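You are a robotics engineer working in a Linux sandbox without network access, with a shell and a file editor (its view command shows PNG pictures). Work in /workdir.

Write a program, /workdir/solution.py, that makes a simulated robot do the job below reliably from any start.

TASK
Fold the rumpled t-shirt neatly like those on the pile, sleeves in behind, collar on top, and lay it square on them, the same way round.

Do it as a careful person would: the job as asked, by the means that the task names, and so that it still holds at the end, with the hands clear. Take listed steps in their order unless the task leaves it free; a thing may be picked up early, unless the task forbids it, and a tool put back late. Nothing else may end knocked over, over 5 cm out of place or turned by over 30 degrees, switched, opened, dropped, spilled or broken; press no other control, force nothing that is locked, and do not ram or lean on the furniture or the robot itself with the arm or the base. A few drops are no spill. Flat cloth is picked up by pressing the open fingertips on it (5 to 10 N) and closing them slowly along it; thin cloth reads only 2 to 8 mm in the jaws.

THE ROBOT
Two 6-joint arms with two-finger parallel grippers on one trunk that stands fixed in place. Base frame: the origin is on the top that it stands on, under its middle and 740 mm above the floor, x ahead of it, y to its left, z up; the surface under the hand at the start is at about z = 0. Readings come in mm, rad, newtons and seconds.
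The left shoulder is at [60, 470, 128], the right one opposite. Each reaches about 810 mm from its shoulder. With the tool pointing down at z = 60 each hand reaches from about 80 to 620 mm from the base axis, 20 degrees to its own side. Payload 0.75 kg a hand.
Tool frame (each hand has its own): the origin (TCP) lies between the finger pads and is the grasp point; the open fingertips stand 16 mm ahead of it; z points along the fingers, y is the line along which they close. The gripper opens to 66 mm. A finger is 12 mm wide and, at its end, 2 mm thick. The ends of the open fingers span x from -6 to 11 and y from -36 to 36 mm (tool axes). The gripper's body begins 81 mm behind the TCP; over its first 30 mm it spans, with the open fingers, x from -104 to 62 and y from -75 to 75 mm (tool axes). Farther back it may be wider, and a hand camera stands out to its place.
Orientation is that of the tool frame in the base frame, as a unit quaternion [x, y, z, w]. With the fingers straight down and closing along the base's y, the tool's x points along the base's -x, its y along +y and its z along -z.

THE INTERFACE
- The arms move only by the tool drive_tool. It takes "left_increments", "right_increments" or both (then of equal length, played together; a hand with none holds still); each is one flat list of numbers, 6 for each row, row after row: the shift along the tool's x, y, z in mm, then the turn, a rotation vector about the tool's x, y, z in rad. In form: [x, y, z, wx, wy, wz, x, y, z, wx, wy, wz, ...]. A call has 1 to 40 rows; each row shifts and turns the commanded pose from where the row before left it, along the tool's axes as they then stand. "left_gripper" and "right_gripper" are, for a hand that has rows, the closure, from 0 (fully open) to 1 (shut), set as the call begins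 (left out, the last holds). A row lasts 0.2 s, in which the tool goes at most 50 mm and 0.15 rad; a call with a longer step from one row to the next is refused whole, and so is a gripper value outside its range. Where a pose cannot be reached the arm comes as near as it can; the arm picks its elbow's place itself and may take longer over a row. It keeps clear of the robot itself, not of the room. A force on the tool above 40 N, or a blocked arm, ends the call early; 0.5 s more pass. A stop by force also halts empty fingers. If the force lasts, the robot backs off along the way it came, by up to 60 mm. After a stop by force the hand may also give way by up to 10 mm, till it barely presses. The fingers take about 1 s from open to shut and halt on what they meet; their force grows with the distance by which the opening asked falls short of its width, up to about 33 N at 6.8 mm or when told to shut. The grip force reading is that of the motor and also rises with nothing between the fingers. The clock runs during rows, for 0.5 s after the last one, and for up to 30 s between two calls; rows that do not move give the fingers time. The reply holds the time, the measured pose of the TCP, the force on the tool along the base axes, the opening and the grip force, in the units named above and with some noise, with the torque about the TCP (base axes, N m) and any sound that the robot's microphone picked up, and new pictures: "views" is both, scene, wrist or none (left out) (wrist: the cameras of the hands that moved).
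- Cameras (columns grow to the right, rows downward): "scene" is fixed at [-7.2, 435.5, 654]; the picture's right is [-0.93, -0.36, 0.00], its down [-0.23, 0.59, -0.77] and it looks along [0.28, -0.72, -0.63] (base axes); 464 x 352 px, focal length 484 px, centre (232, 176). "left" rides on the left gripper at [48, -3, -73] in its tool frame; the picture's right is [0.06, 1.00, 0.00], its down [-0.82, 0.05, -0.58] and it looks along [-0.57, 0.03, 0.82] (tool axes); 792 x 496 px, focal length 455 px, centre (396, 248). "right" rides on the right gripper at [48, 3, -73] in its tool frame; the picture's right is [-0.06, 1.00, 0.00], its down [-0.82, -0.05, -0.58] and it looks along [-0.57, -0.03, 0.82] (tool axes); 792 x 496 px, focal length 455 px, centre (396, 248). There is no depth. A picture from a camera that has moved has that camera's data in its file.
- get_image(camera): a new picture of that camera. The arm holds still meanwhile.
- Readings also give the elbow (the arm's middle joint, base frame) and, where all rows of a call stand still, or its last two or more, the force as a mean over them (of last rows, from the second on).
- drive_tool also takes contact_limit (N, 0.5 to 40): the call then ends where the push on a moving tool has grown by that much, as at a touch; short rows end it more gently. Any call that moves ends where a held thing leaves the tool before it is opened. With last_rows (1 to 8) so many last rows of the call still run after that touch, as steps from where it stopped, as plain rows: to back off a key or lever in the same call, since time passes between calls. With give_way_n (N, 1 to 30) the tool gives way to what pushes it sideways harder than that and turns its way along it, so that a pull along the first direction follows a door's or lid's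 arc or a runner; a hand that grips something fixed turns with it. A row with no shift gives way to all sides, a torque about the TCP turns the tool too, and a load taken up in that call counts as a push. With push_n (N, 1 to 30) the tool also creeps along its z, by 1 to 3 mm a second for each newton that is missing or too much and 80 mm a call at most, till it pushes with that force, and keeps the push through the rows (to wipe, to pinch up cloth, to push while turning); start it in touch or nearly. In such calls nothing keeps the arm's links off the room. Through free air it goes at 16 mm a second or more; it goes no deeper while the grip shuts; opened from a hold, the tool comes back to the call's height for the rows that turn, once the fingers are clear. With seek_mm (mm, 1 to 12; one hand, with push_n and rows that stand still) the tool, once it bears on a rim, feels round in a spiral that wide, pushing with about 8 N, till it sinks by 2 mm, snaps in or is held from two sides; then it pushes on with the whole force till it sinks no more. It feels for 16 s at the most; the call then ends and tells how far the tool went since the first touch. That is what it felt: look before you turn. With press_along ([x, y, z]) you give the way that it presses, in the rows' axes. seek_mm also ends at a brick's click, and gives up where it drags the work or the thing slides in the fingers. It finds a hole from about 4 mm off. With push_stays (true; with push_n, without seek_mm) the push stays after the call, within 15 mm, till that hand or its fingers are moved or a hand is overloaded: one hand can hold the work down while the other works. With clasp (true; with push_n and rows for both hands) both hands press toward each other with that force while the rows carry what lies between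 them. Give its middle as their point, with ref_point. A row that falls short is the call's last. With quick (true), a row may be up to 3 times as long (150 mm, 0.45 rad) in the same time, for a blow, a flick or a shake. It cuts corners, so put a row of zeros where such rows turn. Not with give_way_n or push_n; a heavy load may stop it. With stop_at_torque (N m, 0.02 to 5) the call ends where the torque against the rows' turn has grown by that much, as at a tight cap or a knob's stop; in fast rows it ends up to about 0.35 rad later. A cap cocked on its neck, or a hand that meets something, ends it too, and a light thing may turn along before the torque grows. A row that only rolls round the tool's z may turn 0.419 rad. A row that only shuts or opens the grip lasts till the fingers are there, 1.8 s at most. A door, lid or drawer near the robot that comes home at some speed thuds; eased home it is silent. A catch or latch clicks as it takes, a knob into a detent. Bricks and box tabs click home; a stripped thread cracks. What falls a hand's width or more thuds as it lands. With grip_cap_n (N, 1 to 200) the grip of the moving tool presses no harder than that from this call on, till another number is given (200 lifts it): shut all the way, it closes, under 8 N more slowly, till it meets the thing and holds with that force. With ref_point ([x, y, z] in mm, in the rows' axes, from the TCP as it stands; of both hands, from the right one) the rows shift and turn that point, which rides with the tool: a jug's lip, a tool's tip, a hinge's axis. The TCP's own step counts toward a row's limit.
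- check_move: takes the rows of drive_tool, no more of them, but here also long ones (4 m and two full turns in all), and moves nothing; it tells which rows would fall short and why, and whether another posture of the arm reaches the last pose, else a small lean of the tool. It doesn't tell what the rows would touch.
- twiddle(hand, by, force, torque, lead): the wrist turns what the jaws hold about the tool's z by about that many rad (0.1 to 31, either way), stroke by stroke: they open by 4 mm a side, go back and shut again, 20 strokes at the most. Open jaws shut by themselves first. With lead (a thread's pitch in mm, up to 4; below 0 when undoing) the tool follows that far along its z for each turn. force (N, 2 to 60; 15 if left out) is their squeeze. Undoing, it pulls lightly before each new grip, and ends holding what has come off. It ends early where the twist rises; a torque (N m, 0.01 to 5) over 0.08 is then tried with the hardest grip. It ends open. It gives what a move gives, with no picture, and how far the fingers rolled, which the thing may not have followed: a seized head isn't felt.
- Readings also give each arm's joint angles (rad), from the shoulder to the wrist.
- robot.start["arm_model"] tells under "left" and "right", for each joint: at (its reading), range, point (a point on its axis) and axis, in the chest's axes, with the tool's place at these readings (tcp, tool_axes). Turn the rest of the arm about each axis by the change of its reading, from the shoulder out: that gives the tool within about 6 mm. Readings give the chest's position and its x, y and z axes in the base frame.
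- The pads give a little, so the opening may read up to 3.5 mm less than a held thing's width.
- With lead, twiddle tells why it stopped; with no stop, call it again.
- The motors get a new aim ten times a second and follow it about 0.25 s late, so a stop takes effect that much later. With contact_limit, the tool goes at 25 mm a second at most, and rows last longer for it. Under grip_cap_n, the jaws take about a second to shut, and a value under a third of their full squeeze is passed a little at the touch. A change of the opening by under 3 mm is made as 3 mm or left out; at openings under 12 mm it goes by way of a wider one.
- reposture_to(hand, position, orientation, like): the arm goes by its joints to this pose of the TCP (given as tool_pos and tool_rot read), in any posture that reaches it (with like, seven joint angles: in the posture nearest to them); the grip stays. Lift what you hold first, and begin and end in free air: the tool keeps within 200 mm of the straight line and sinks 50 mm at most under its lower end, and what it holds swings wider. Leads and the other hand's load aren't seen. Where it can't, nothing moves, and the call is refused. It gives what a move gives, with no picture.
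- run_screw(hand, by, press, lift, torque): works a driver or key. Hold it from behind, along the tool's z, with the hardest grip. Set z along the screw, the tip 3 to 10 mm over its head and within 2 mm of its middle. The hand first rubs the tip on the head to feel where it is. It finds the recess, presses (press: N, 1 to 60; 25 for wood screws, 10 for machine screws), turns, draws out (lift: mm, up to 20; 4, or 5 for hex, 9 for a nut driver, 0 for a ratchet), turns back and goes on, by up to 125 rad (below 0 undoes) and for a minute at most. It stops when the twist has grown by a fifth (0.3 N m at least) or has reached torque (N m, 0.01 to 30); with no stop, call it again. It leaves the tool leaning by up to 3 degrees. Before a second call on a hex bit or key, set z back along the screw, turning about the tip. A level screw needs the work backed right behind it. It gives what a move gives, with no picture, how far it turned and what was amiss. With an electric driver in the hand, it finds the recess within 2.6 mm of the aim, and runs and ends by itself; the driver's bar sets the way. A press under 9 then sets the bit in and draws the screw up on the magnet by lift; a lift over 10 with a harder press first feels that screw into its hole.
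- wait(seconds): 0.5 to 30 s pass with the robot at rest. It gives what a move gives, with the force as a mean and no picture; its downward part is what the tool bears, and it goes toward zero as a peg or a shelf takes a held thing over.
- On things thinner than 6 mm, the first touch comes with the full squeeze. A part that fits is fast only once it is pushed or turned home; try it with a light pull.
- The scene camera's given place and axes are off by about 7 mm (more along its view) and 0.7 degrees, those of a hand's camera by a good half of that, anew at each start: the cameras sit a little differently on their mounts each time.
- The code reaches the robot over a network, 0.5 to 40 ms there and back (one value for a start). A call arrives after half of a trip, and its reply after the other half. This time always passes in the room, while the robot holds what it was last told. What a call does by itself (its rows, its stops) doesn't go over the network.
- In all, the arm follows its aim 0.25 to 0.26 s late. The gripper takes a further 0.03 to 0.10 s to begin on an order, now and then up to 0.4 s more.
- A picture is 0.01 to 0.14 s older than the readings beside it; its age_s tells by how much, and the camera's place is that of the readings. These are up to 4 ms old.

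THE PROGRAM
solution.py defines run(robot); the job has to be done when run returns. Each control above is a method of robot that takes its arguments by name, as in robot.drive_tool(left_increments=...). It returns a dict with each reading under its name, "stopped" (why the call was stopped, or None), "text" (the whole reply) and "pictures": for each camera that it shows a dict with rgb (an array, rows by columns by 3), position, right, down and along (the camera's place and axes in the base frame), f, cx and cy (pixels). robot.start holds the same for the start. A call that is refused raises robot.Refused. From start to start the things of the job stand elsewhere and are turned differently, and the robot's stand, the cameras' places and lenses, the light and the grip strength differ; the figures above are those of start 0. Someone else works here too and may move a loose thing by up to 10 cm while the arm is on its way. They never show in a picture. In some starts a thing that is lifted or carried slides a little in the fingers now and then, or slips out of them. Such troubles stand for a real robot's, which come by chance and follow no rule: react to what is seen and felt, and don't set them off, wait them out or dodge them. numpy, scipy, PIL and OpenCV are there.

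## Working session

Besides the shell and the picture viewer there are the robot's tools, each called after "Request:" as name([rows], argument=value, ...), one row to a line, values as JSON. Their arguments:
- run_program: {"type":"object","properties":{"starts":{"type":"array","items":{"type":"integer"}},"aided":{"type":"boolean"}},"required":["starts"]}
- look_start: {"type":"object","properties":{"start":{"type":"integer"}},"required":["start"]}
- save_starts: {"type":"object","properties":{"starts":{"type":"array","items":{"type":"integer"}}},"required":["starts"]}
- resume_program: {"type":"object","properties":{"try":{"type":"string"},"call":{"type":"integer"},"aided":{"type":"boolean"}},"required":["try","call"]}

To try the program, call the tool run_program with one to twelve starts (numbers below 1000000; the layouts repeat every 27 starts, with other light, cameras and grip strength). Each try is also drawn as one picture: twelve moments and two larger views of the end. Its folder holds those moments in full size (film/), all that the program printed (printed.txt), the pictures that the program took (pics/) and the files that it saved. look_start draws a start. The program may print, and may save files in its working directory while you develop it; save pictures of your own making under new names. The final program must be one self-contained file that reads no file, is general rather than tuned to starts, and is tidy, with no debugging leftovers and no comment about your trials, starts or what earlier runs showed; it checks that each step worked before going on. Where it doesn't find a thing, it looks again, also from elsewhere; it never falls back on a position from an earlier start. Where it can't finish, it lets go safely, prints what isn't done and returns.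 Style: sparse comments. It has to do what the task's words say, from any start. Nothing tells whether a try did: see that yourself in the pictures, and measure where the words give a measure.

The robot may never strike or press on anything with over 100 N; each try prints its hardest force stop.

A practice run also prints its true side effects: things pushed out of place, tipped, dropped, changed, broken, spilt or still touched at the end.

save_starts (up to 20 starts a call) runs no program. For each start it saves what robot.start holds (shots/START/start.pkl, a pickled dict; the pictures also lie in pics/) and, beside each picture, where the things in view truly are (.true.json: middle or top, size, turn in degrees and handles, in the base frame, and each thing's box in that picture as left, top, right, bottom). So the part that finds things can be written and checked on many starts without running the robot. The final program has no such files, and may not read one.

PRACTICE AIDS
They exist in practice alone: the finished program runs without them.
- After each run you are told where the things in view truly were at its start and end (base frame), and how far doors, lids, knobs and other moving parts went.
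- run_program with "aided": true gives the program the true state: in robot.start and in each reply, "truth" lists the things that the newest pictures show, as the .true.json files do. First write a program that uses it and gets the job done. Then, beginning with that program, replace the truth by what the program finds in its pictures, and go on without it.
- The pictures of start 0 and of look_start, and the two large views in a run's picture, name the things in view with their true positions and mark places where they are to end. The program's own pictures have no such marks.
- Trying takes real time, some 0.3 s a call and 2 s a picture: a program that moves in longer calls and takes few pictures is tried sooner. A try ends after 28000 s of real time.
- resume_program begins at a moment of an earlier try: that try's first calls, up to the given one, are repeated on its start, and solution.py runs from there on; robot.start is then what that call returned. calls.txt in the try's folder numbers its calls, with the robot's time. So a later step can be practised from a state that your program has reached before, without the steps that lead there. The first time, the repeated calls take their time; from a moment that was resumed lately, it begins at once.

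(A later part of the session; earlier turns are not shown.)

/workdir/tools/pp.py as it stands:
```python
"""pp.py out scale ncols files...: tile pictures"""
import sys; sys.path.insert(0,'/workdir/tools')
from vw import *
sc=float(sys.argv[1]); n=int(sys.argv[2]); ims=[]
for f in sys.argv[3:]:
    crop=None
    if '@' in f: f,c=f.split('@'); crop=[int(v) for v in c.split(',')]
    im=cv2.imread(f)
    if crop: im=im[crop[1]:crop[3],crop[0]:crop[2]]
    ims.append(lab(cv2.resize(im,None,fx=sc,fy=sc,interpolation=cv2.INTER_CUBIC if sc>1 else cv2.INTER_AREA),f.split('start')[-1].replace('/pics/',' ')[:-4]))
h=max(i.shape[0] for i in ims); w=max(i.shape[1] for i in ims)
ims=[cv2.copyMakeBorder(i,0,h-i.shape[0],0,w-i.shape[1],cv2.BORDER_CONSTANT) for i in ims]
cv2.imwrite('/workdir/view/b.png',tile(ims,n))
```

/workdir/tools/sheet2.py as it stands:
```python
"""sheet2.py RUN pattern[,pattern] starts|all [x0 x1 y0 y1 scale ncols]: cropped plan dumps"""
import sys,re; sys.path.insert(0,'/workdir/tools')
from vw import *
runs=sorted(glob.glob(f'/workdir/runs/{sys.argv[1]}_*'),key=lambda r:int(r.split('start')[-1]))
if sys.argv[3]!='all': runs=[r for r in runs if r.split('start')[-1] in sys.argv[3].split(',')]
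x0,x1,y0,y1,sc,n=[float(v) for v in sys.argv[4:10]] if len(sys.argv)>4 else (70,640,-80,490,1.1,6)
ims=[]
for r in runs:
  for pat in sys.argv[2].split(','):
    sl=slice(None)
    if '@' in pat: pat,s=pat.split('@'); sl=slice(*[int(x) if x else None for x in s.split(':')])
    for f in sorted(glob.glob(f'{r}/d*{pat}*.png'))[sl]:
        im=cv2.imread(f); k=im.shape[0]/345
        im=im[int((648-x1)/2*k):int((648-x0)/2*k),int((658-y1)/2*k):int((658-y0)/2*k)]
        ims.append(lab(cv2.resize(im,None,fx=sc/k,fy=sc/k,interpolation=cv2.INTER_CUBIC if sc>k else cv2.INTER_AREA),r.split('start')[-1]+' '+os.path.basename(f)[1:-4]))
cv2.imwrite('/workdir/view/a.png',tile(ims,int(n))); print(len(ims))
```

Request:
run_program(starts=[12,13,14,15,16,17,18,19,20,21,22,23], aided=true)

```text
start 12: the program ran to its end; ended at 245 s after 95 calls; force stops 0; side effects: none; picture: runs/023_start12/film.png
truly, at the start (base frame, mm): orange t-shirt middle [173.0, 64.0, 26.0], its own corners (two of the hem, then the upper outer ends) [[187.0, 51.0, 1.0], [178.0, 118.0, 1.0], [172.0, 159.0, 5.0], [205.0, -29.0, 1.0]], the middle of its top edge [218.0, 170.0, 1.0], 24% lying open; folded orange t-shirt middle [210.0, -279.0, 31.0], turned -101.0 degrees; folded orange t-shirt middle [219.0, -293.0, 10.0], turned -103.0 degrees
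truly, at the end (base frame, mm): orange t-shirt middle [204.0, -280.0, 59.0], its own corners (two of the hem, then the upper outer ends) [[315.0, -240.0, 48.0], [267.0, -320.0, 50.0], [202.0, -326.0, 70.0], [176.0, -252.0, 46.0]], the middle of its top edge [307.0, -277.0, 46.0], 29% lying open; folded orange t-shirt middle [210.0, -279.0, 31.0], turned -101.0 degrees

start 13: the program ran to its end; ended at 248 s after 93 calls; force stops 0; side effects: none; picture: runs/023_start13/film.png
truly, at the start (base frame, mm): orange t-shirt middle [242.0, 137.0, 26.0], its own corners (two of the hem, then the upper outer ends) [[256.0, 124.0, 1.0], [248.0, 191.0, 1.0], [242.0, 232.0, 5.0], [273.0, 43.0, 1.0]], the middle of its top edge [288.0, 243.0, 1.0], 24% lying open; folded orange t-shirt middle [227.0, -234.0, 31.0], turned -114.0 degrees; folded orange t-shirt middle [232.0, -240.0, 10.0], turned -117.0 degrees
truly, at the end (base frame, mm): orange t-shirt middle [208.0, -243.0, 58.0], its own corners (two of the hem, then the upper outer ends) [[307.0, -219.0, 55.0], [276.0, -308.0, 50.0], [188.0, -322.0, 57.0], [221.0, -154.0, 51.0]], the middle of its top edge [308.0, -266.0, 43.0], 28% lying open; folded orange t-shirt middle [227.0, -234.0, 31.0], turned -114.0 degrees

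start 14: the program ran to its end; ended at 280 s after 112 calls; force stops 0; side effects: none; picture: runs/023_start14/film.png
truly, at the start (base frame, mm): orange t-shirt middle [265.0, 102.0, 26.0], its own corners (two of the hem, then the upper outer ends) [[284.0, 104.0, 1.0], [229.0, 142.0, 1.0], [195.0, 166.0, 5.0], [356.0, 62.0, 1.0]], the middle of its top edge [218.0, 207.0, 1.0], 24% lying open; folded orange t-shirt middle [186.0, -212.0, 31.0], turned -115.0 degrees; folded orange t-shirt middle [191.0, -218.0, 10.0], turned -118.0 degrees
truly, at the end (base frame, mm): orange t-shirt middle [165.0, -225.0, 56.0], its own corners (two of the hem, then the upper outer ends) [[292.0, -188.0, 54.0], [223.0, -287.0, 50.0], [168.0, -296.0, 60.0], [156.0, -144.0, 50.0]], the middle of its top edge [262.0, -259.0, 50.0], 30% lying open

start 15: the program ran to its end; ended at 300 s after 120 calls; force stops 0; side effects: class tee is still touched; picture: runs/023_start15/film.png
truly, at the start (base frame, mm): orange t-shirt middle [272.0, 152.0, 26.0], its own corners (two of the hem, then the upper outer ends) [[288.0, 142.0, 1.0], [265.0, 205.0, 1.0], [250.0, 244.0, 5.0], [324.0, 68.0, 1.0]], the middle of its top edge [293.0, 265.0, 1.0], 24% lying open; folded orange t-shirt middle [213.0, -181.0, 31.0], turned -69.0 degrees; folded orange t-shirt middle [226.0, -183.0, 10.0], turned -71.0 degrees
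truly, at the end (base frame, mm): orange t-shirt middle [361.0, 276.0, 15.0], its own corners (two of the hem, then the upper outer ends) [[302.0, 106.0, 10.0], [330.0, 235.0, 1.0], [458.0, 537.0, 43.0], [364.0, 75.0, 1.0]], the middle of its top edge [410.0, 322.0, 2.0], 38% lying open
ended TimeUp

start 16: the program ran to its end; ended at 238 s after 92 calls; force stops 0; side effects: none; picture: runs/023_start16/film.png
truly, at the start (base frame, mm): orange t-shirt middle [235.0, 86.0, 26.0], its own corners (two of the hem, then the upper outer ends) [[249.0, 73.0, 1.0], [241.0, 140.0, 1.0], [236.0, 181.0, 5.0], [265.0, -8.0, 1.0]], the middle of its top edge [282.0, 192.0, 1.0], 24% lying open; folded orange t-shirt middle [177.0, -183.0, 31.0], turned -75.0 degrees; folded orange t-shirt middle [190.0, -182.0, 10.0], turned -78.0 degrees
truly, at the end (base frame, mm): orange t-shirt middle [169.0, -190.0, 56.0], its own corners (two of the hem, then the upper outer ends) [[246.0, -85.0, 48.0], [265.0, -211.0, 51.0], [204.0, -234.0, 52.0], [95.0, -131.0, 50.0]], the middle of its top edge [263.0, -154.0, 49.0], 29% lying open

start 17: the program ran to its end; ended at 238 s after 97 calls; force stops 1, the hardest at 40 N; side effects: none; picture: runs/023_start17/film.png
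truly, at the start (base frame, mm): orange t-shirt middle [171.0, 25.0, 26.0], its own corners (two of the hem, then the upper outer ends) [[187.0, 14.0, 1.0], [168.0, 78.0, 1.0], [155.0, 118.0, 5.0], [217.0, -63.0, 1.0]], the middle of its top edge [199.0, 136.0, 1.0], 24% lying open; folded orange t-shirt middle [201.0, -214.0, 31.0], turned -75.0 degrees; folded orange t-shirt middle [214.0, -213.0, 10.0], turned -78.0 degrees
truly, at the end (base frame, mm): orange t-shirt middle [294.0, 92.0, 16.0], its own corners (two of the hem, then the upper outer ends) [[366.0, 189.0, 12.0], [374.0, 67.0, 11.0], [329.0, 35.0, 16.0], [294.0, 179.0, 24.0]], the middle of its top edge [392.0, 131.0, 2.0], 32% lying open

start 18: the program ran to its end; ended at 121 s after 44 calls; force stops 0; side effects: none; picture: runs/023_start18/film.png
truly, at the start (base frame, mm): orange t-shirt middle [247.0, 96.0, 26.0], its own corners (two of the hem, then the upper outer ends) [[266.0, 96.0, 1.0], [213.0, 137.0, 1.0], [179.0, 162.0, 5.0], [335.0, 52.0, 1.0]], the middle of its top edge [204.0, 203.0, 1.0], 24% lying open; folded orange t-shirt middle [246.0, -284.0, 31.0], turned -108.0 degrees; folded orange t-shirt middle [253.0, -293.0, 10.0], turned -111.0 degrees
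truly, at the end (base frame, mm): orange t-shirt middle [343.0, 226.0, 5.0], its own corners (two of the hem, then the upper outer ends) [[189.0, 14.0, 2.0], [471.0, -3.0, 8.0], [559.0, 317.0, 6.0], [303.0, 335.0, 4.0]], the middle of its top edge [333.0, 424.0, 2.0], 85% lying open
ended Trouble the left hand cannot get to [566. 391. 302.] and the right hand cannot get to [565.  15. 302.]

start 19: the program ran to its end; ended at 200 s after 75 calls; force stops 0; side effects: none; picture: runs/023_start19/film.png
truly, at the start (base frame, mm): orange t-shirt middle [171.0, 176.0, 26.0], its own corners (two of the hem, then the upper outer ends) [[188.0, 167.0, 1.0], [162.0, 229.0, 1.0], [145.0, 267.0, 5.0], [227.0, 94.0, 1.0]], the middle of its top edge [186.0, 290.0, 1.0], 24% lying open; folded orange t-shirt middle [256.0, -220.0, 31.0], turned -89.0 degrees; folded orange t-shirt middle [267.0, -228.0, 10.0], turned -92.0 degrees
truly, at the end (base frame, mm): orange t-shirt middle [336.0, 229.0, 7.0], its own corners (two of the hem, then the upper outer ends) [[365.0, 7.0, 18.0], [331.0, 14.0, 23.0], [388.0, 345.0, 19.0], [263.0, 326.0, 27.0]], the middle of its top edge [330.0, 422.0, 2.0], 46% lying open
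ended Trouble the left hand cannot get to [389. 378.   6.] and the right hand cannot get to [254. 365.   6.]

start 20: the program ran to its end; ended at 305 s after 117 calls; force stops 0; side effects: none; picture: runs/023_start20/film.png
truly, at the start (base frame, mm): orange t-shirt middle [256.0, -68.0, 26.0], its own corners (two of the hem, then the upper outer ends) [[275.0, -67.0, 1.0], [220.0, -28.0, 1.0], [186.0, -4.0, 5.0], [347.0, -108.0, 1.0]], the middle of its top edge [209.0, 37.0, 1.0], 24% lying open; folded orange t-shirt middle [254.0, -276.0, 31.0], turned -68.0 degrees; folded orange t-shirt middle [267.0, -279.0, 10.0], turned -71.0 degrees
truly, at the end (base frame, mm): orange t-shirt middle [327.0, 105.0, 8.0], its own corners (two of the hem, then the upper outer ends) [[552.0, 65.0, 30.0], [519.0, 5.0, 27.0], [235.0, 202.0, 5.0], [215.0, 78.0, 24.0]], the middle of its top edge [146.0, 152.0, 2.0], 47% lying open; folded orange t-shirt middle [254.0, -276.0, 31.0], turned -68.0 degrees; folded orange t-shirt middle [267.0, -279.0, 10.0], turned -71.0 degrees
ended TimeUp

start 21: the program ran to its end; ended at 242 s after 92 calls; force stops 0; side effects: none; picture: runs/023_start21/film.png
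truly, at the start (base frame, mm): orange t-shirt middle [192.0, 121.0, 26.0], its own corners (two of the hem, then the upper outer ends) [[209.0, 113.0, 1.0], [182.0, 174.0, 1.0], [164.0, 212.0, 5.0], [250.0, 40.0, 1.0]], the middle of its top edge [205.0, 236.0, 1.0], 24% lying open; folded orange t-shirt middle [236.0, -271.0, 31.0], turned -74.0 degrees; folded orange t-shirt middle [249.0, -270.0, 10.0], turned -76.0 degrees
truly, at the end (base frame, mm): orange t-shirt middle [232.0, -286.0, 57.0], its own corners (two of the hem, then the upper outer ends) [[290.0, -198.0, 48.0], [314.0, -288.0, 54.0], [287.0, -339.0, 55.0], [210.0, -228.0, 50.0]], the middle of its top edge [330.0, -242.0, 43.0], 33% lying open; folded orange t-shirt middle [236.0, -271.0, 31.0], turned -74.0 degrees; folded orange t-shirt middle [249.0, -270.0, 10.0], turned -76.0 degrees

start 22: the program ran to its end; ended at 302 s after 118 calls; force stops 0; side effects: class tee is still touched; picture: runs/023_start22/film.png
truly, at the start (base frame, mm): orange t-shirt middle [118.0, 150.0, 26.0], its own corners (two of the hem, then the upper outer ends) [[137.0, 146.0, 1.0], [95.0, 198.0, 1.0], [69.0, 231.0, 5.0], [194.0, 86.0, 1.0]], the middle of its top edge [102.0, 264.0, 1.0], 24% lying open; folded orange t-shirt middle [234.0, -202.0, 31.0], turned -97.0 degrees; folded orange t-shirt middle [243.0, -217.0, 10.0], turned -100.0 degrees
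truly, at the end (base frame, mm): orange t-shirt middle [423.0, 200.0, 12.0], its own corners (two of the hem, then the upper outer ends) [[453.0, 418.0, 1.0], [364.0, 177.0, 2.0], [391.0, -2.0, 12.0], [336.0, 291.0, 1.0]], the middle of its top edge [369.0, 78.0, 2.0], 39% lying open; folded orange t-shirt middle [234.0, -202.0, 31.0], turned -97.0 degrees; folded orange t-shirt middle [243.0, -217.0, 10.0], turned -100.0 degrees
ended TimeUp

start 23: the program ran to its end; ended at 247 s after 92 calls; force stops 0; side effects: none; picture: runs/023_start23/film.png
truly, at the start (base frame, mm): orange t-shirt middle [264.0, 38.0, 26.0], its own corners (two of the hem, then the upper outer ends) [[283.0, 35.0, 1.0], [238.0, 84.0, 1.0], [209.0, 115.0, 5.0], [344.0, -21.0, 1.0]], the middle of its top edge [240.0, 150.0, 1.0], 24% lying open
truly, at the end (base frame, mm): orange t-shirt middle [346.0, 104.0, 23.0], its own corners (two of the hem, then the upper outer ends) [[443.0, -40.0, 27.0], [389.0, 140.0, 27.0], [342.0, 167.0, 37.0], [389.0, 41.0, 13.0]], the middle of its top edge [406.0, 89.0, 27.0], 23% lying open
```

```bash
cd /workdir; python3 tools/sheet2.py 023 done all 0 460 -500 20 1.6 4; cp view/a.png view/a1.png;  python3 tools/sheet2.py 023 half,strip,turned,packet 12,13,14,16,17,19,20,21,23 70 640 -110 460 1.0 8
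```

```text
7
34
```

View /workdir/view/a1.png

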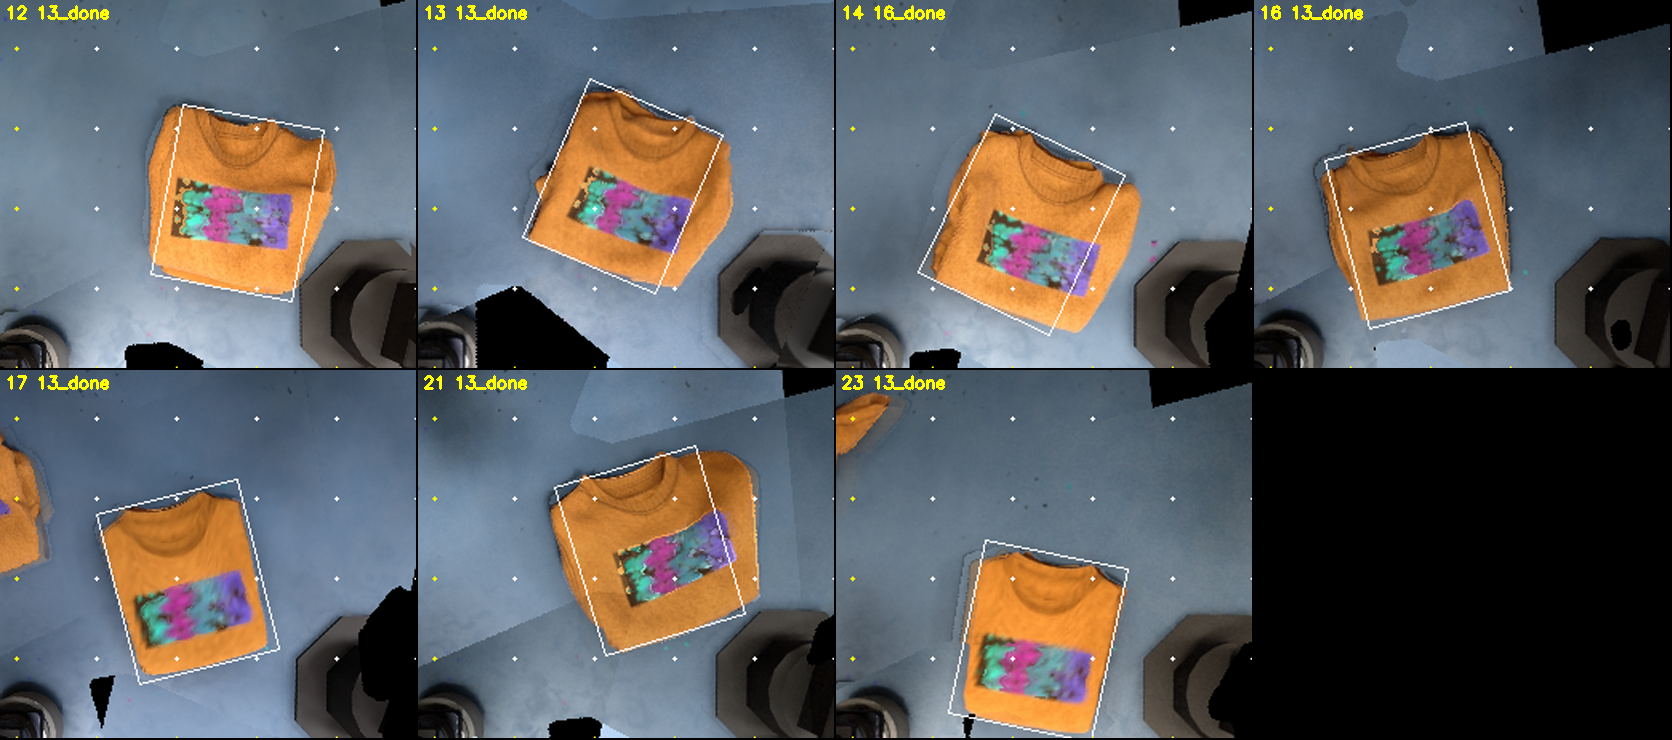

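View /workdir/view/a.png

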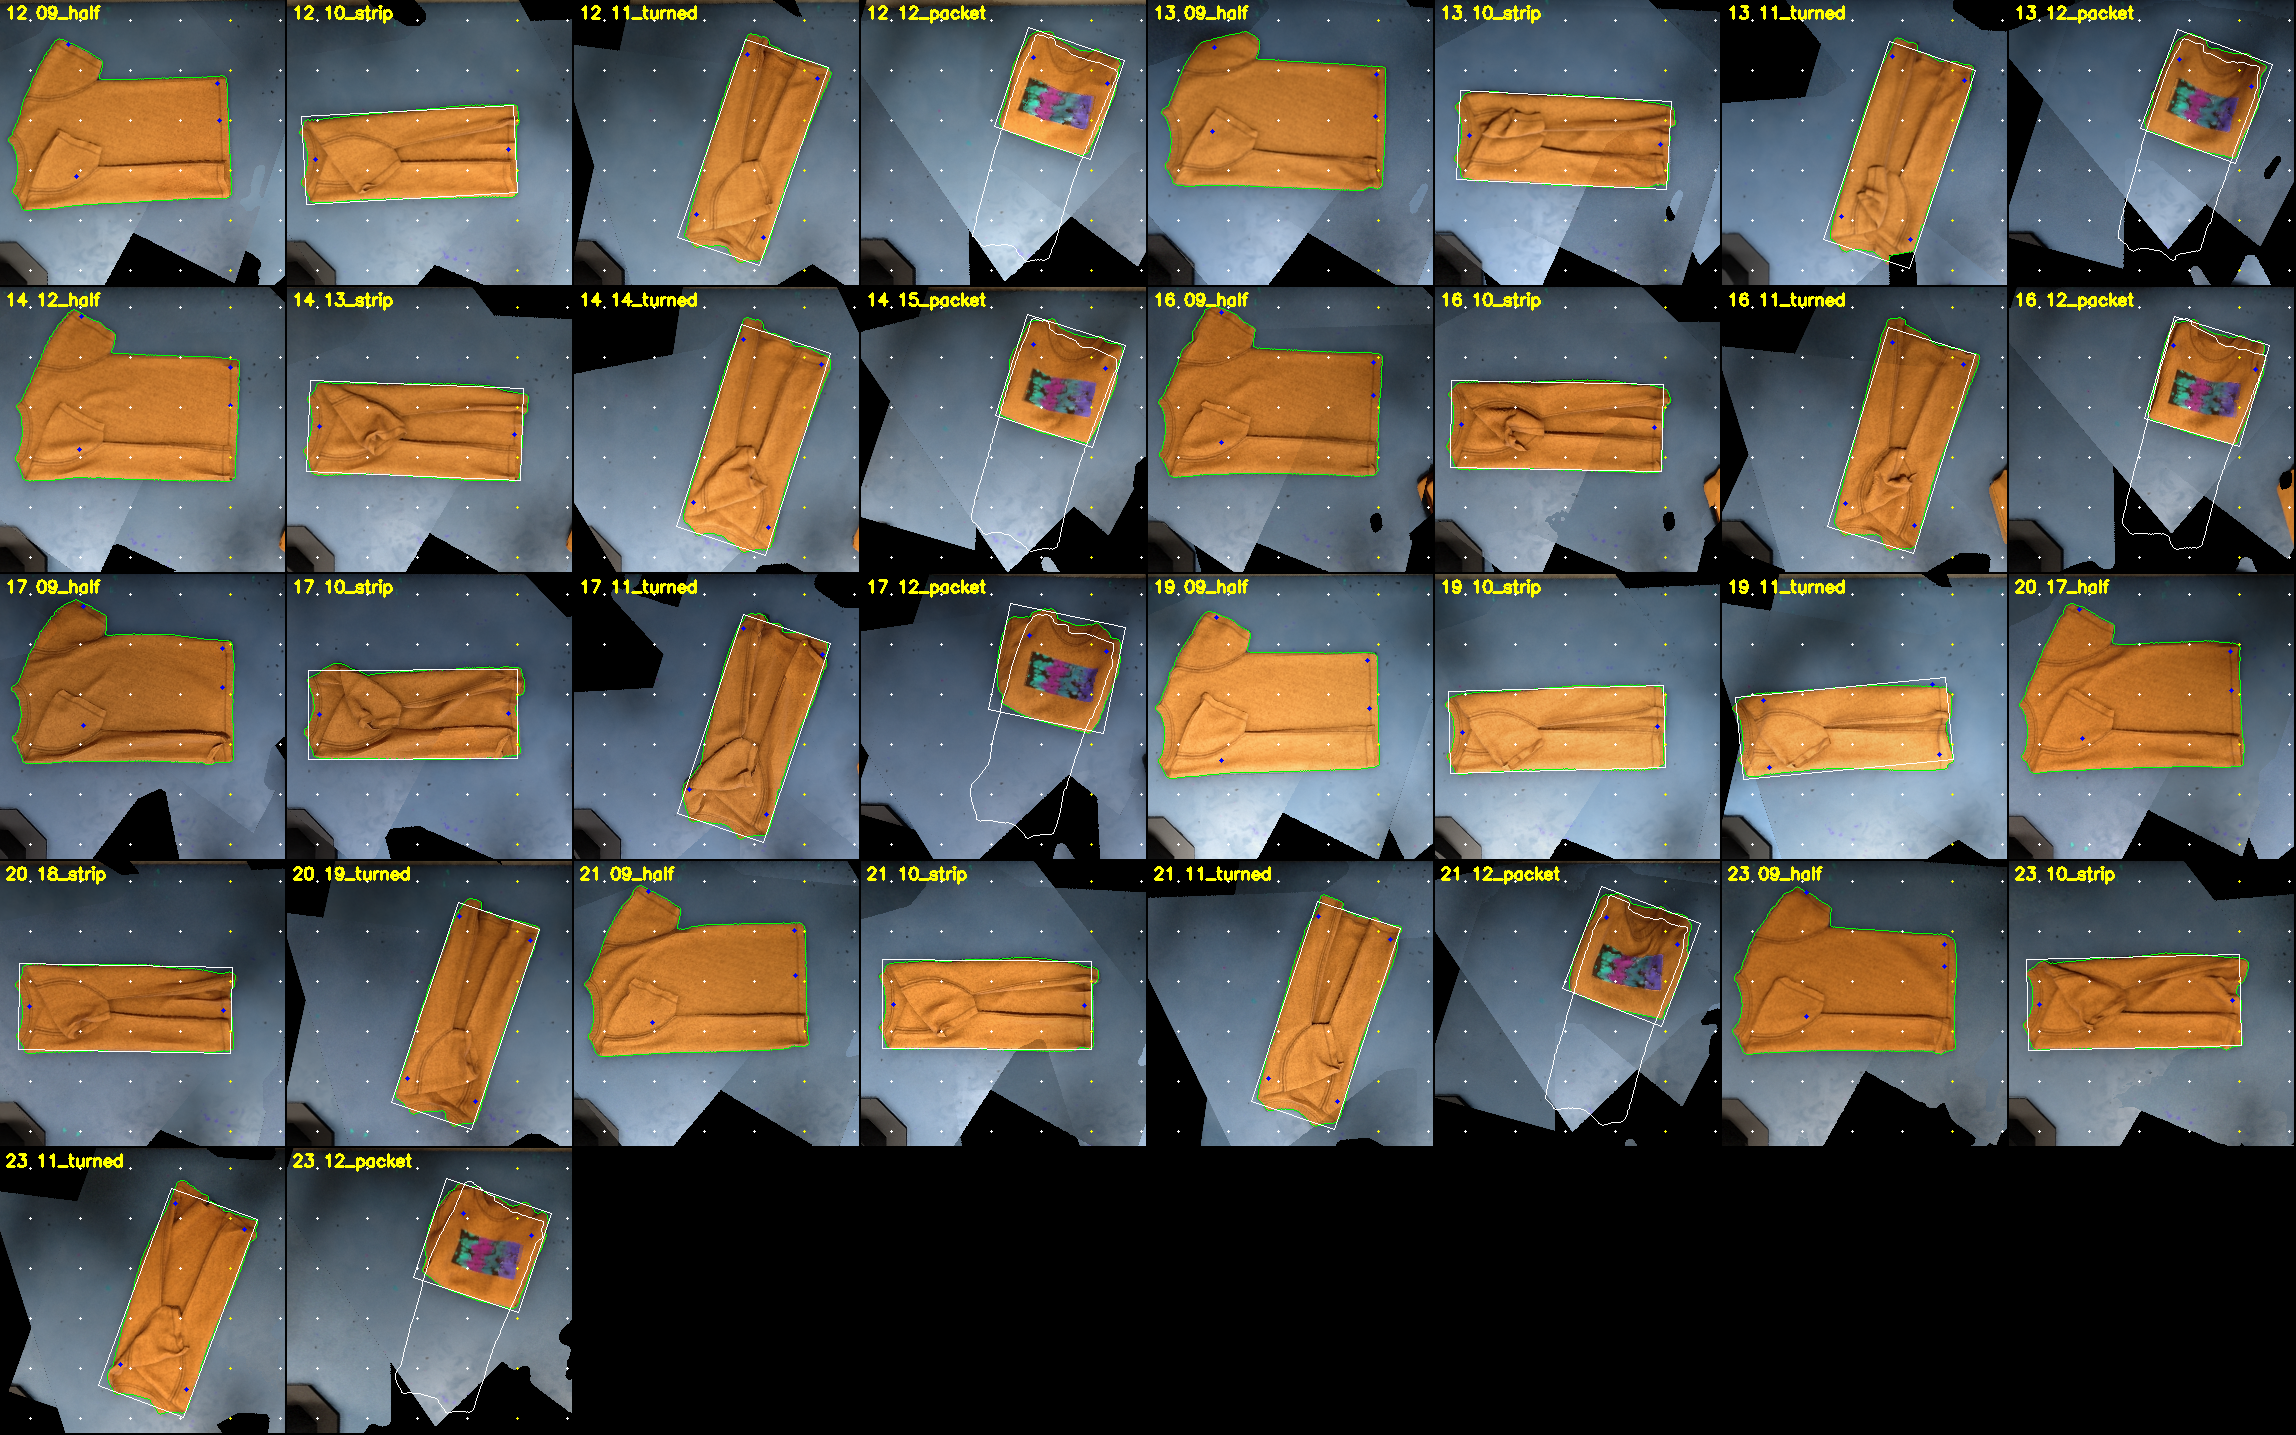

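```bash
cd /workdir && for s in 12 13 14 16 21 17 23; do echo == $s; grep -E 'VARY' runs/023_start$s/log.txt | tr '\n' ' '; echo; grep -A60 '\] packet' runs/023_start$s/log.txt | grep -v truth | grep -E 'packet|#|pile' | cut -c1-210 | sed -n '1p;5,15p'; done
```

```text
== 12
[214] VARY slant 0.1 [214] VARY inset 12 
[214] packet 210.31 202.52 -0.33 along 50.16 outer 100.89 -100.29 lower 84.43 -95.71
[224]   #86 n2 L[532, 108, 17] w50.0 Fz8.5 R[481, -34, 19] w50.0 Fz7.1  
[225]   #87 n3 L[532, 108, 16] w50.0 Fz15.4 R[482, -33, 18] w50.0 Fz13.4  
[227]   #88 n2 L[526, 96, 18] w8.8 Fz13.8 R[483, -29, 20] w6.6 Fz12.9  
[229]   #89 n5 L[503, 120, 73] w6.3 Fz-1.4 R[446, -36, 78] w5.9 Fz-0.8  
[233]   #90 n18 L[146, -178, 224] w4.5 Fz-5.7 R[112, -362, 228] w6.3 Fz2.7  
[236]   #91 n10 L[260, -207, 96] w4.5 Fz1.5 R[227, -386, 80] w6.3 Fz7.3  
[237]   #92 n1 L[289, -194, 90] w39.5 Fz1.5 R[226, -393, 76] w40.2 Fz3.3  
[238]   #93 n3 L[292, -167, 161] w39.5 Fz-4.6 R[221, -418, 174] w40.2 Fz-5.2  
[243]   #94 n22 L[222, 25, 515] w65.5 Fz4.6 R[135, -237, 501] w66.1 Fz-12.4  
[243] pile [ 207.24346837 -275.98170168] -0.19 217.4 180.09 37.0
[245]   #95 n7 L[394, 453, 405] w65.5 Fz8.0 R[385, -439, 408] w66.1 Fz6.7  
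== 13
[217] VARY slant 0.22 [217] VARY inset 12 
[217] packet 209.71 202.61 -0.35 along 49.86 outer 97.01 -93.21 lower 88.63 -88.83
[227]   #85 n2 L[517, 131, 21] w50.0 Fz12.9 R[463, -26, 25] w50.8 Fz10.5  
[229]   #86 n2 L[514, 124, 20] w4.8 Fz13.2 R[465, -17, 23] w7.2 Fz12.5  
[231]   #87 n5 L[494, 132, 77] w4.4 Fz-1.0 R[438, -26, 84] w6.8 Fz-2.2  
[234]   #88 n16 L[183, -114, 222] w4.4 Fz-3.8 R[114, -289, 228] w7.2 Fz3.5  
[237]   #89 n10 L[293, -168, 84] w4.4 Fz-0.5 R[236, -331, 94] w7.2 Fz5.6  
[240] !!#90 n1 L[280, -173, 86] w39.6 Fz-2.3 R[233, -335, 89] w39.6 Fz3.1  {'left hand ou': 'row 1 (row 1: the arm is stretched; short by 0.0 mm and 0.07 rad)'}
[241]   #91 n3 L[334, -126, 154] w39.6 Fz-3.9 R[217, -358, 187] w39.6 Fz-4.9  
[246]   #92 n23 L[198, 32, 499] w65.6 Fz11.2 R[203, -184, 496] w65.6 Fz-12.4  
[246] pile [ 228.02735633 -234.75183907] -0.4 216.0 181.0 37.0
[248]   #93 n7 L[386, 443, 386] w65.6 Fz6.1 R[388, -428, 392] w65.6 Fz6.4  
== 14
[249] VARY slant 0.1 [249] VARY inset 20 
[249] packet 212.99 204.1 -0.31 along 51.5 outer 99.05 -100.84 lower 93.29 -98.5
[258]   #103 n2 L[534, 111, 20] w66.0 Fz8.7 R[484, -26, 21] w66.0 Fz16.6  
[259]   #104 n3 L[534, 111, 20] w66.0 Fz12.0 R[484, -25, 21] w66.0 Fz10.7  
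[262]   #105 n2 L[531, 100, 19] w7.2 Fz12.2 R[488, -16, 22] w8.0 Fz17.5  
[263]   #106 n5 L[498, 118, 76] w6.4 Fz-2.0 R[455, -31, 82] w7.2 Fz-1.8  
[267]   #107 n17 L[138, -98, 231] w6.8 Fz-3.2 R[80, -257, 234] w7.6 Fz4.4  
[270]   #108 n10 L[250, -161, 95] w6.4 Fz2.1 R[187, -314, 94] w7.2 Fz7.3  
[272] !!#109 n1 L[293, -142, 84] w40.4 Fz3.6 R[188, -312, 96] w40.0 Fz0.1  {'right hand o': "row 1 (row 1: the arm can't take that pose from this posture; short by 0.0 mm and 0.052 rad)"}
[273]   #110 n3 L[304, -117, 164] w40.4 Fz-5.8 R[173, -341, 180] w40.0 Fz-4.5  
[278]   #111 n23 L[167, 134, 514] w66.0 Fz10.5 R[146, -175, 507] w66.0 Fz-13.7  
[278] pile [ 180.96649968 -211.35909848] -0.44 220.0 180.09 37.0
[280]   #112 n6 L[390, 439, 400] w66.0 Fz6.4 R[393, -431, 404] w66.0 Fz7.8  
== 16
[209] VARY slant 0.1 [209] VARY inset 12 
[209] packet 212.3 198.55 -0.29 along 51.15 outer 99.98 -100.56 lower 96.95 -98.87
[218]   #84 n2 L[524, 138, 19] w50.2 Fz13.5 R[480, -30, 21] w49.6 Fz10.2  
[220]   #85 n2 L[520, 128, 20] w7.4 Fz11.5 R[480, -25, 23] w8.6 Fz12.4  
[222]   #86 n5 L[502, 144, 87] w6.7 Fz-1.1 R[445, -34, 77] w7.4 Fz-1.4  
[226]   #87 n19 L[100, -103, 230] w7.0 Fz-3.6 R[123, -302, 234] w7.7 Fz2.5  
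[229]   #88 n11 L[203, -76, 85] w6.7 Fz3.9 R[252, -269, 83] w7.7 Fz4.9  
[230]   #89 n1 L[200, -73, 80] w39.7 Fz3.5 R[255, -276, 80] w39.7 Fz2.8  
[231]   #90 n3 L[191, -42, 159] w39.7 Fz-5.7 R[258, -305, 177] w39.7 Fz-4.9  
[236]   #91 n21 L[214, 71, 506] w65.6 Fz-10.4 R[131, -226, 496] w65.9 Fz-7.2  
[236] pile [ 178.94598522 -183.52853795] 0.26 217.2 182.0 37.0
[238]   #92 n6 L[387, 443, 392] w65.6 Fz7.7 R[391, -425, 406] w65.9 Fz4.8  
== 21
[213] VARY slant 0.22 [213] VARY inset 12 
[213] packet 218.7 212.22 -0.36 along 54.35 outer 99.21 -97.95 lower 86.0 -90.08
[222]   #84 n2 L[531, 118, 26] w49.9 Fz14.3 R[479, -23, 20] w51.0 Fz11.5  
[224]   #85 n2 L[528, 109, 26] w5.1 Fz14.5 R[482, -15, 20] w7.7 Fz11.9  
[226]   #86 n4 L[510, 129, 92] w4.4 Fz-0.6 R[446, -24, 77] w7.0 Fz-2.2  
[230]   #87 n20 L[157, -202, 230] w4.2 Fz-6.5 R[182, -385, 227] w7.0 Fz2.7  
[233]   #88 n11 L[261, -168, 86] w4.2 Fz1.4 R[310, -345, 77] w7.0 Fz4.9  
[234]   #89 n1 L[260, -165, 79] w40.3 Fz1.9 R[313, -356, 71] w40.0 Fz2.1  
[235]   #90 n3 L[250, -138, 157] w40.3 Fz-5.6 R[321, -381, 166] w40.0 Fz-5.5  
[240] !!#91 n21 L[233, -64, 403] w66.0 Fz-5.6 R[140, -210, 495] w66.0 Fz-6.9  {'right hand o': "row 19 (row 19: the arm would meet the robot's body; short by 6.0 mm and 0.035 rad)"}
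[240] pile [ 235.65690381 -269.46743544] 0.29 219.4 182.0 34.0
[242]   #92 n8 L[383, 443, 400] w66.0 Fz7.2 R[394, -438, 396] w66.0 Fz7.1  
== 17
[206] VARY slant 0.22 [206] VARY inset 12 
[206] packet 217.04 234.43 -0.21 along 53.52 outer 116.42 -115.93 lower 79.45 -102.87
[216]   #88 n2 L[523, 133, 29] w49.9 Fz9.7 R[488, -10, 23] w50.0 Fz8.7  
[218]   #89 n2 L[522, 126, 26] w4.6 Fz12.5 R[491, -3, 18] w5.0 Fz10.3  
[220]   #90 n5 L[493, 135, 93] w4.5 Fz-1.8 R[450, -20, 76] w4.8 Fz-2.2  
[224]   #91 n19 L[130, -149, 239] w4.5 Fz-3.9 R[146, -340, 225] w4.8 Fz1.7  
[226] !!#92 n11 L[188, -137, 137] w4.4 Fz-1.6 R[213, -319, 128] w4.7 Fz-2.3 stopped in row 9 (left hand): the force on the tool passed its limit at 40 N (the readings are from after the stop); the commanded pos
[229]   #93 n10 L[327, 194, 64] w4.3 Fz-1.8 R[353, 56, 53] w4.5 Fz-0.8  
[230]   #94 n1 L[331, 201, 63] w28.3 Fz-0.9 R[363, 48, 49] w27.5 Fz3.2  
[232]   #95 n3 L[329, 207, 170] w28.3 Fz-3.9 R[360, 46, 139] w27.5 Fz-4.0  
[237] !!#96 n23 L[223, 56, 507] w66.0 Fz-14.5 R[156, -163, 498] w65.5 Fz-4.5  {'right hand o': "row 21 (row 21: the arm would meet the robot's body; short by 20.0 mm and 0.105 rad)"}
[237] pile [ 196.20683018 -214.62043832] 0.25 218.0 180.0 37.0
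[238]   #97 n6 L[384, 435, 398] w66.0 Fz6.8 R[401, -437, 404] w65.5 Fz6.6  
== 23
[214] VARY slant 0.22 [214] VARY inset 20 
[214] packet 209.08 220.53 -0.32 along 49.54 outer 106.68 -112.5 lower 76.88 -106.82
[224]   #83 n2 L[515, 113, 27] w65.5 Fz12.6 R[468, -27, 27] w65.9 Fz10.1  
[230]   #84 n2 L[516, 111, 21] w8.2 Fz13.5 R[470, -16, 26] w12.1 Fz13.3  
[231]   #85 n5 L[489, 122, 79] w6.6 Fz-1.3 R[442, -33, 83] w11.3 Fz-2.5  
[233] !!#86 n20 L[455, 148, 192] w0.0 Fz-0.6 R[404, -28, 191] w10.9 Fz-0.4 stopped in row 4 (left hand): the held thing left the tool; the commanded pose is now the measured one 
[239]   #87 n25 L[386, 443, 397] w65.9 Fz5.4  
[241]   #88 n7 R[351, 115, 72] w10.9 Fz2.4  
[242]   #89 n1 R[350, 117, 70] w28.1 Fz2.1  
[243]   #90 n3 R[341, 99, 148] w28.1 Fz-4.9  
[245] !!#91 n10 L[198, 49, 501] w65.9 Fz-13.6 R[108, -283, 517] w65.9 Fz9.1  {'right hand o': "row 8 (row 8: the arm would meet the robot's body; short by 7.0 mm and 0.017 rad)"}
[245] pile [ 122.06665883 -231.71724733] -0.21 220.8 181.94 37.0
[247]   #92 n7 L[382, 430, 393] w65.9 Fz6.8 R[386, -434, 400] w65.9 Fz3.7  
```

```bash
cd /workdir && python3 tools/pp.py 0.62 4 $(for s in 12 13 21 23; do n=$(ls runs/023_start$s/pics/*scene.png | tail -3 | head -1); k=$(basename $n | cut -c1-3); ls runs/023_start$s/pics/${k}_left.png runs/023_start$s/pics/${k}_right.png; done); cp view/b.png view/b1.png;  python3 tools/pp.py 1.0 4 $(for s in 12 13 14 16 21 23; do ls runs/023_start$s/pics/*scene.png | tail -2; done)
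```

```text
ls: cannot access 'runs/023_start23/pics/101_left.png': No such file or directory
ls: cannot access 'runs/023_start23/pics/101_right.png': No such file or directory
```

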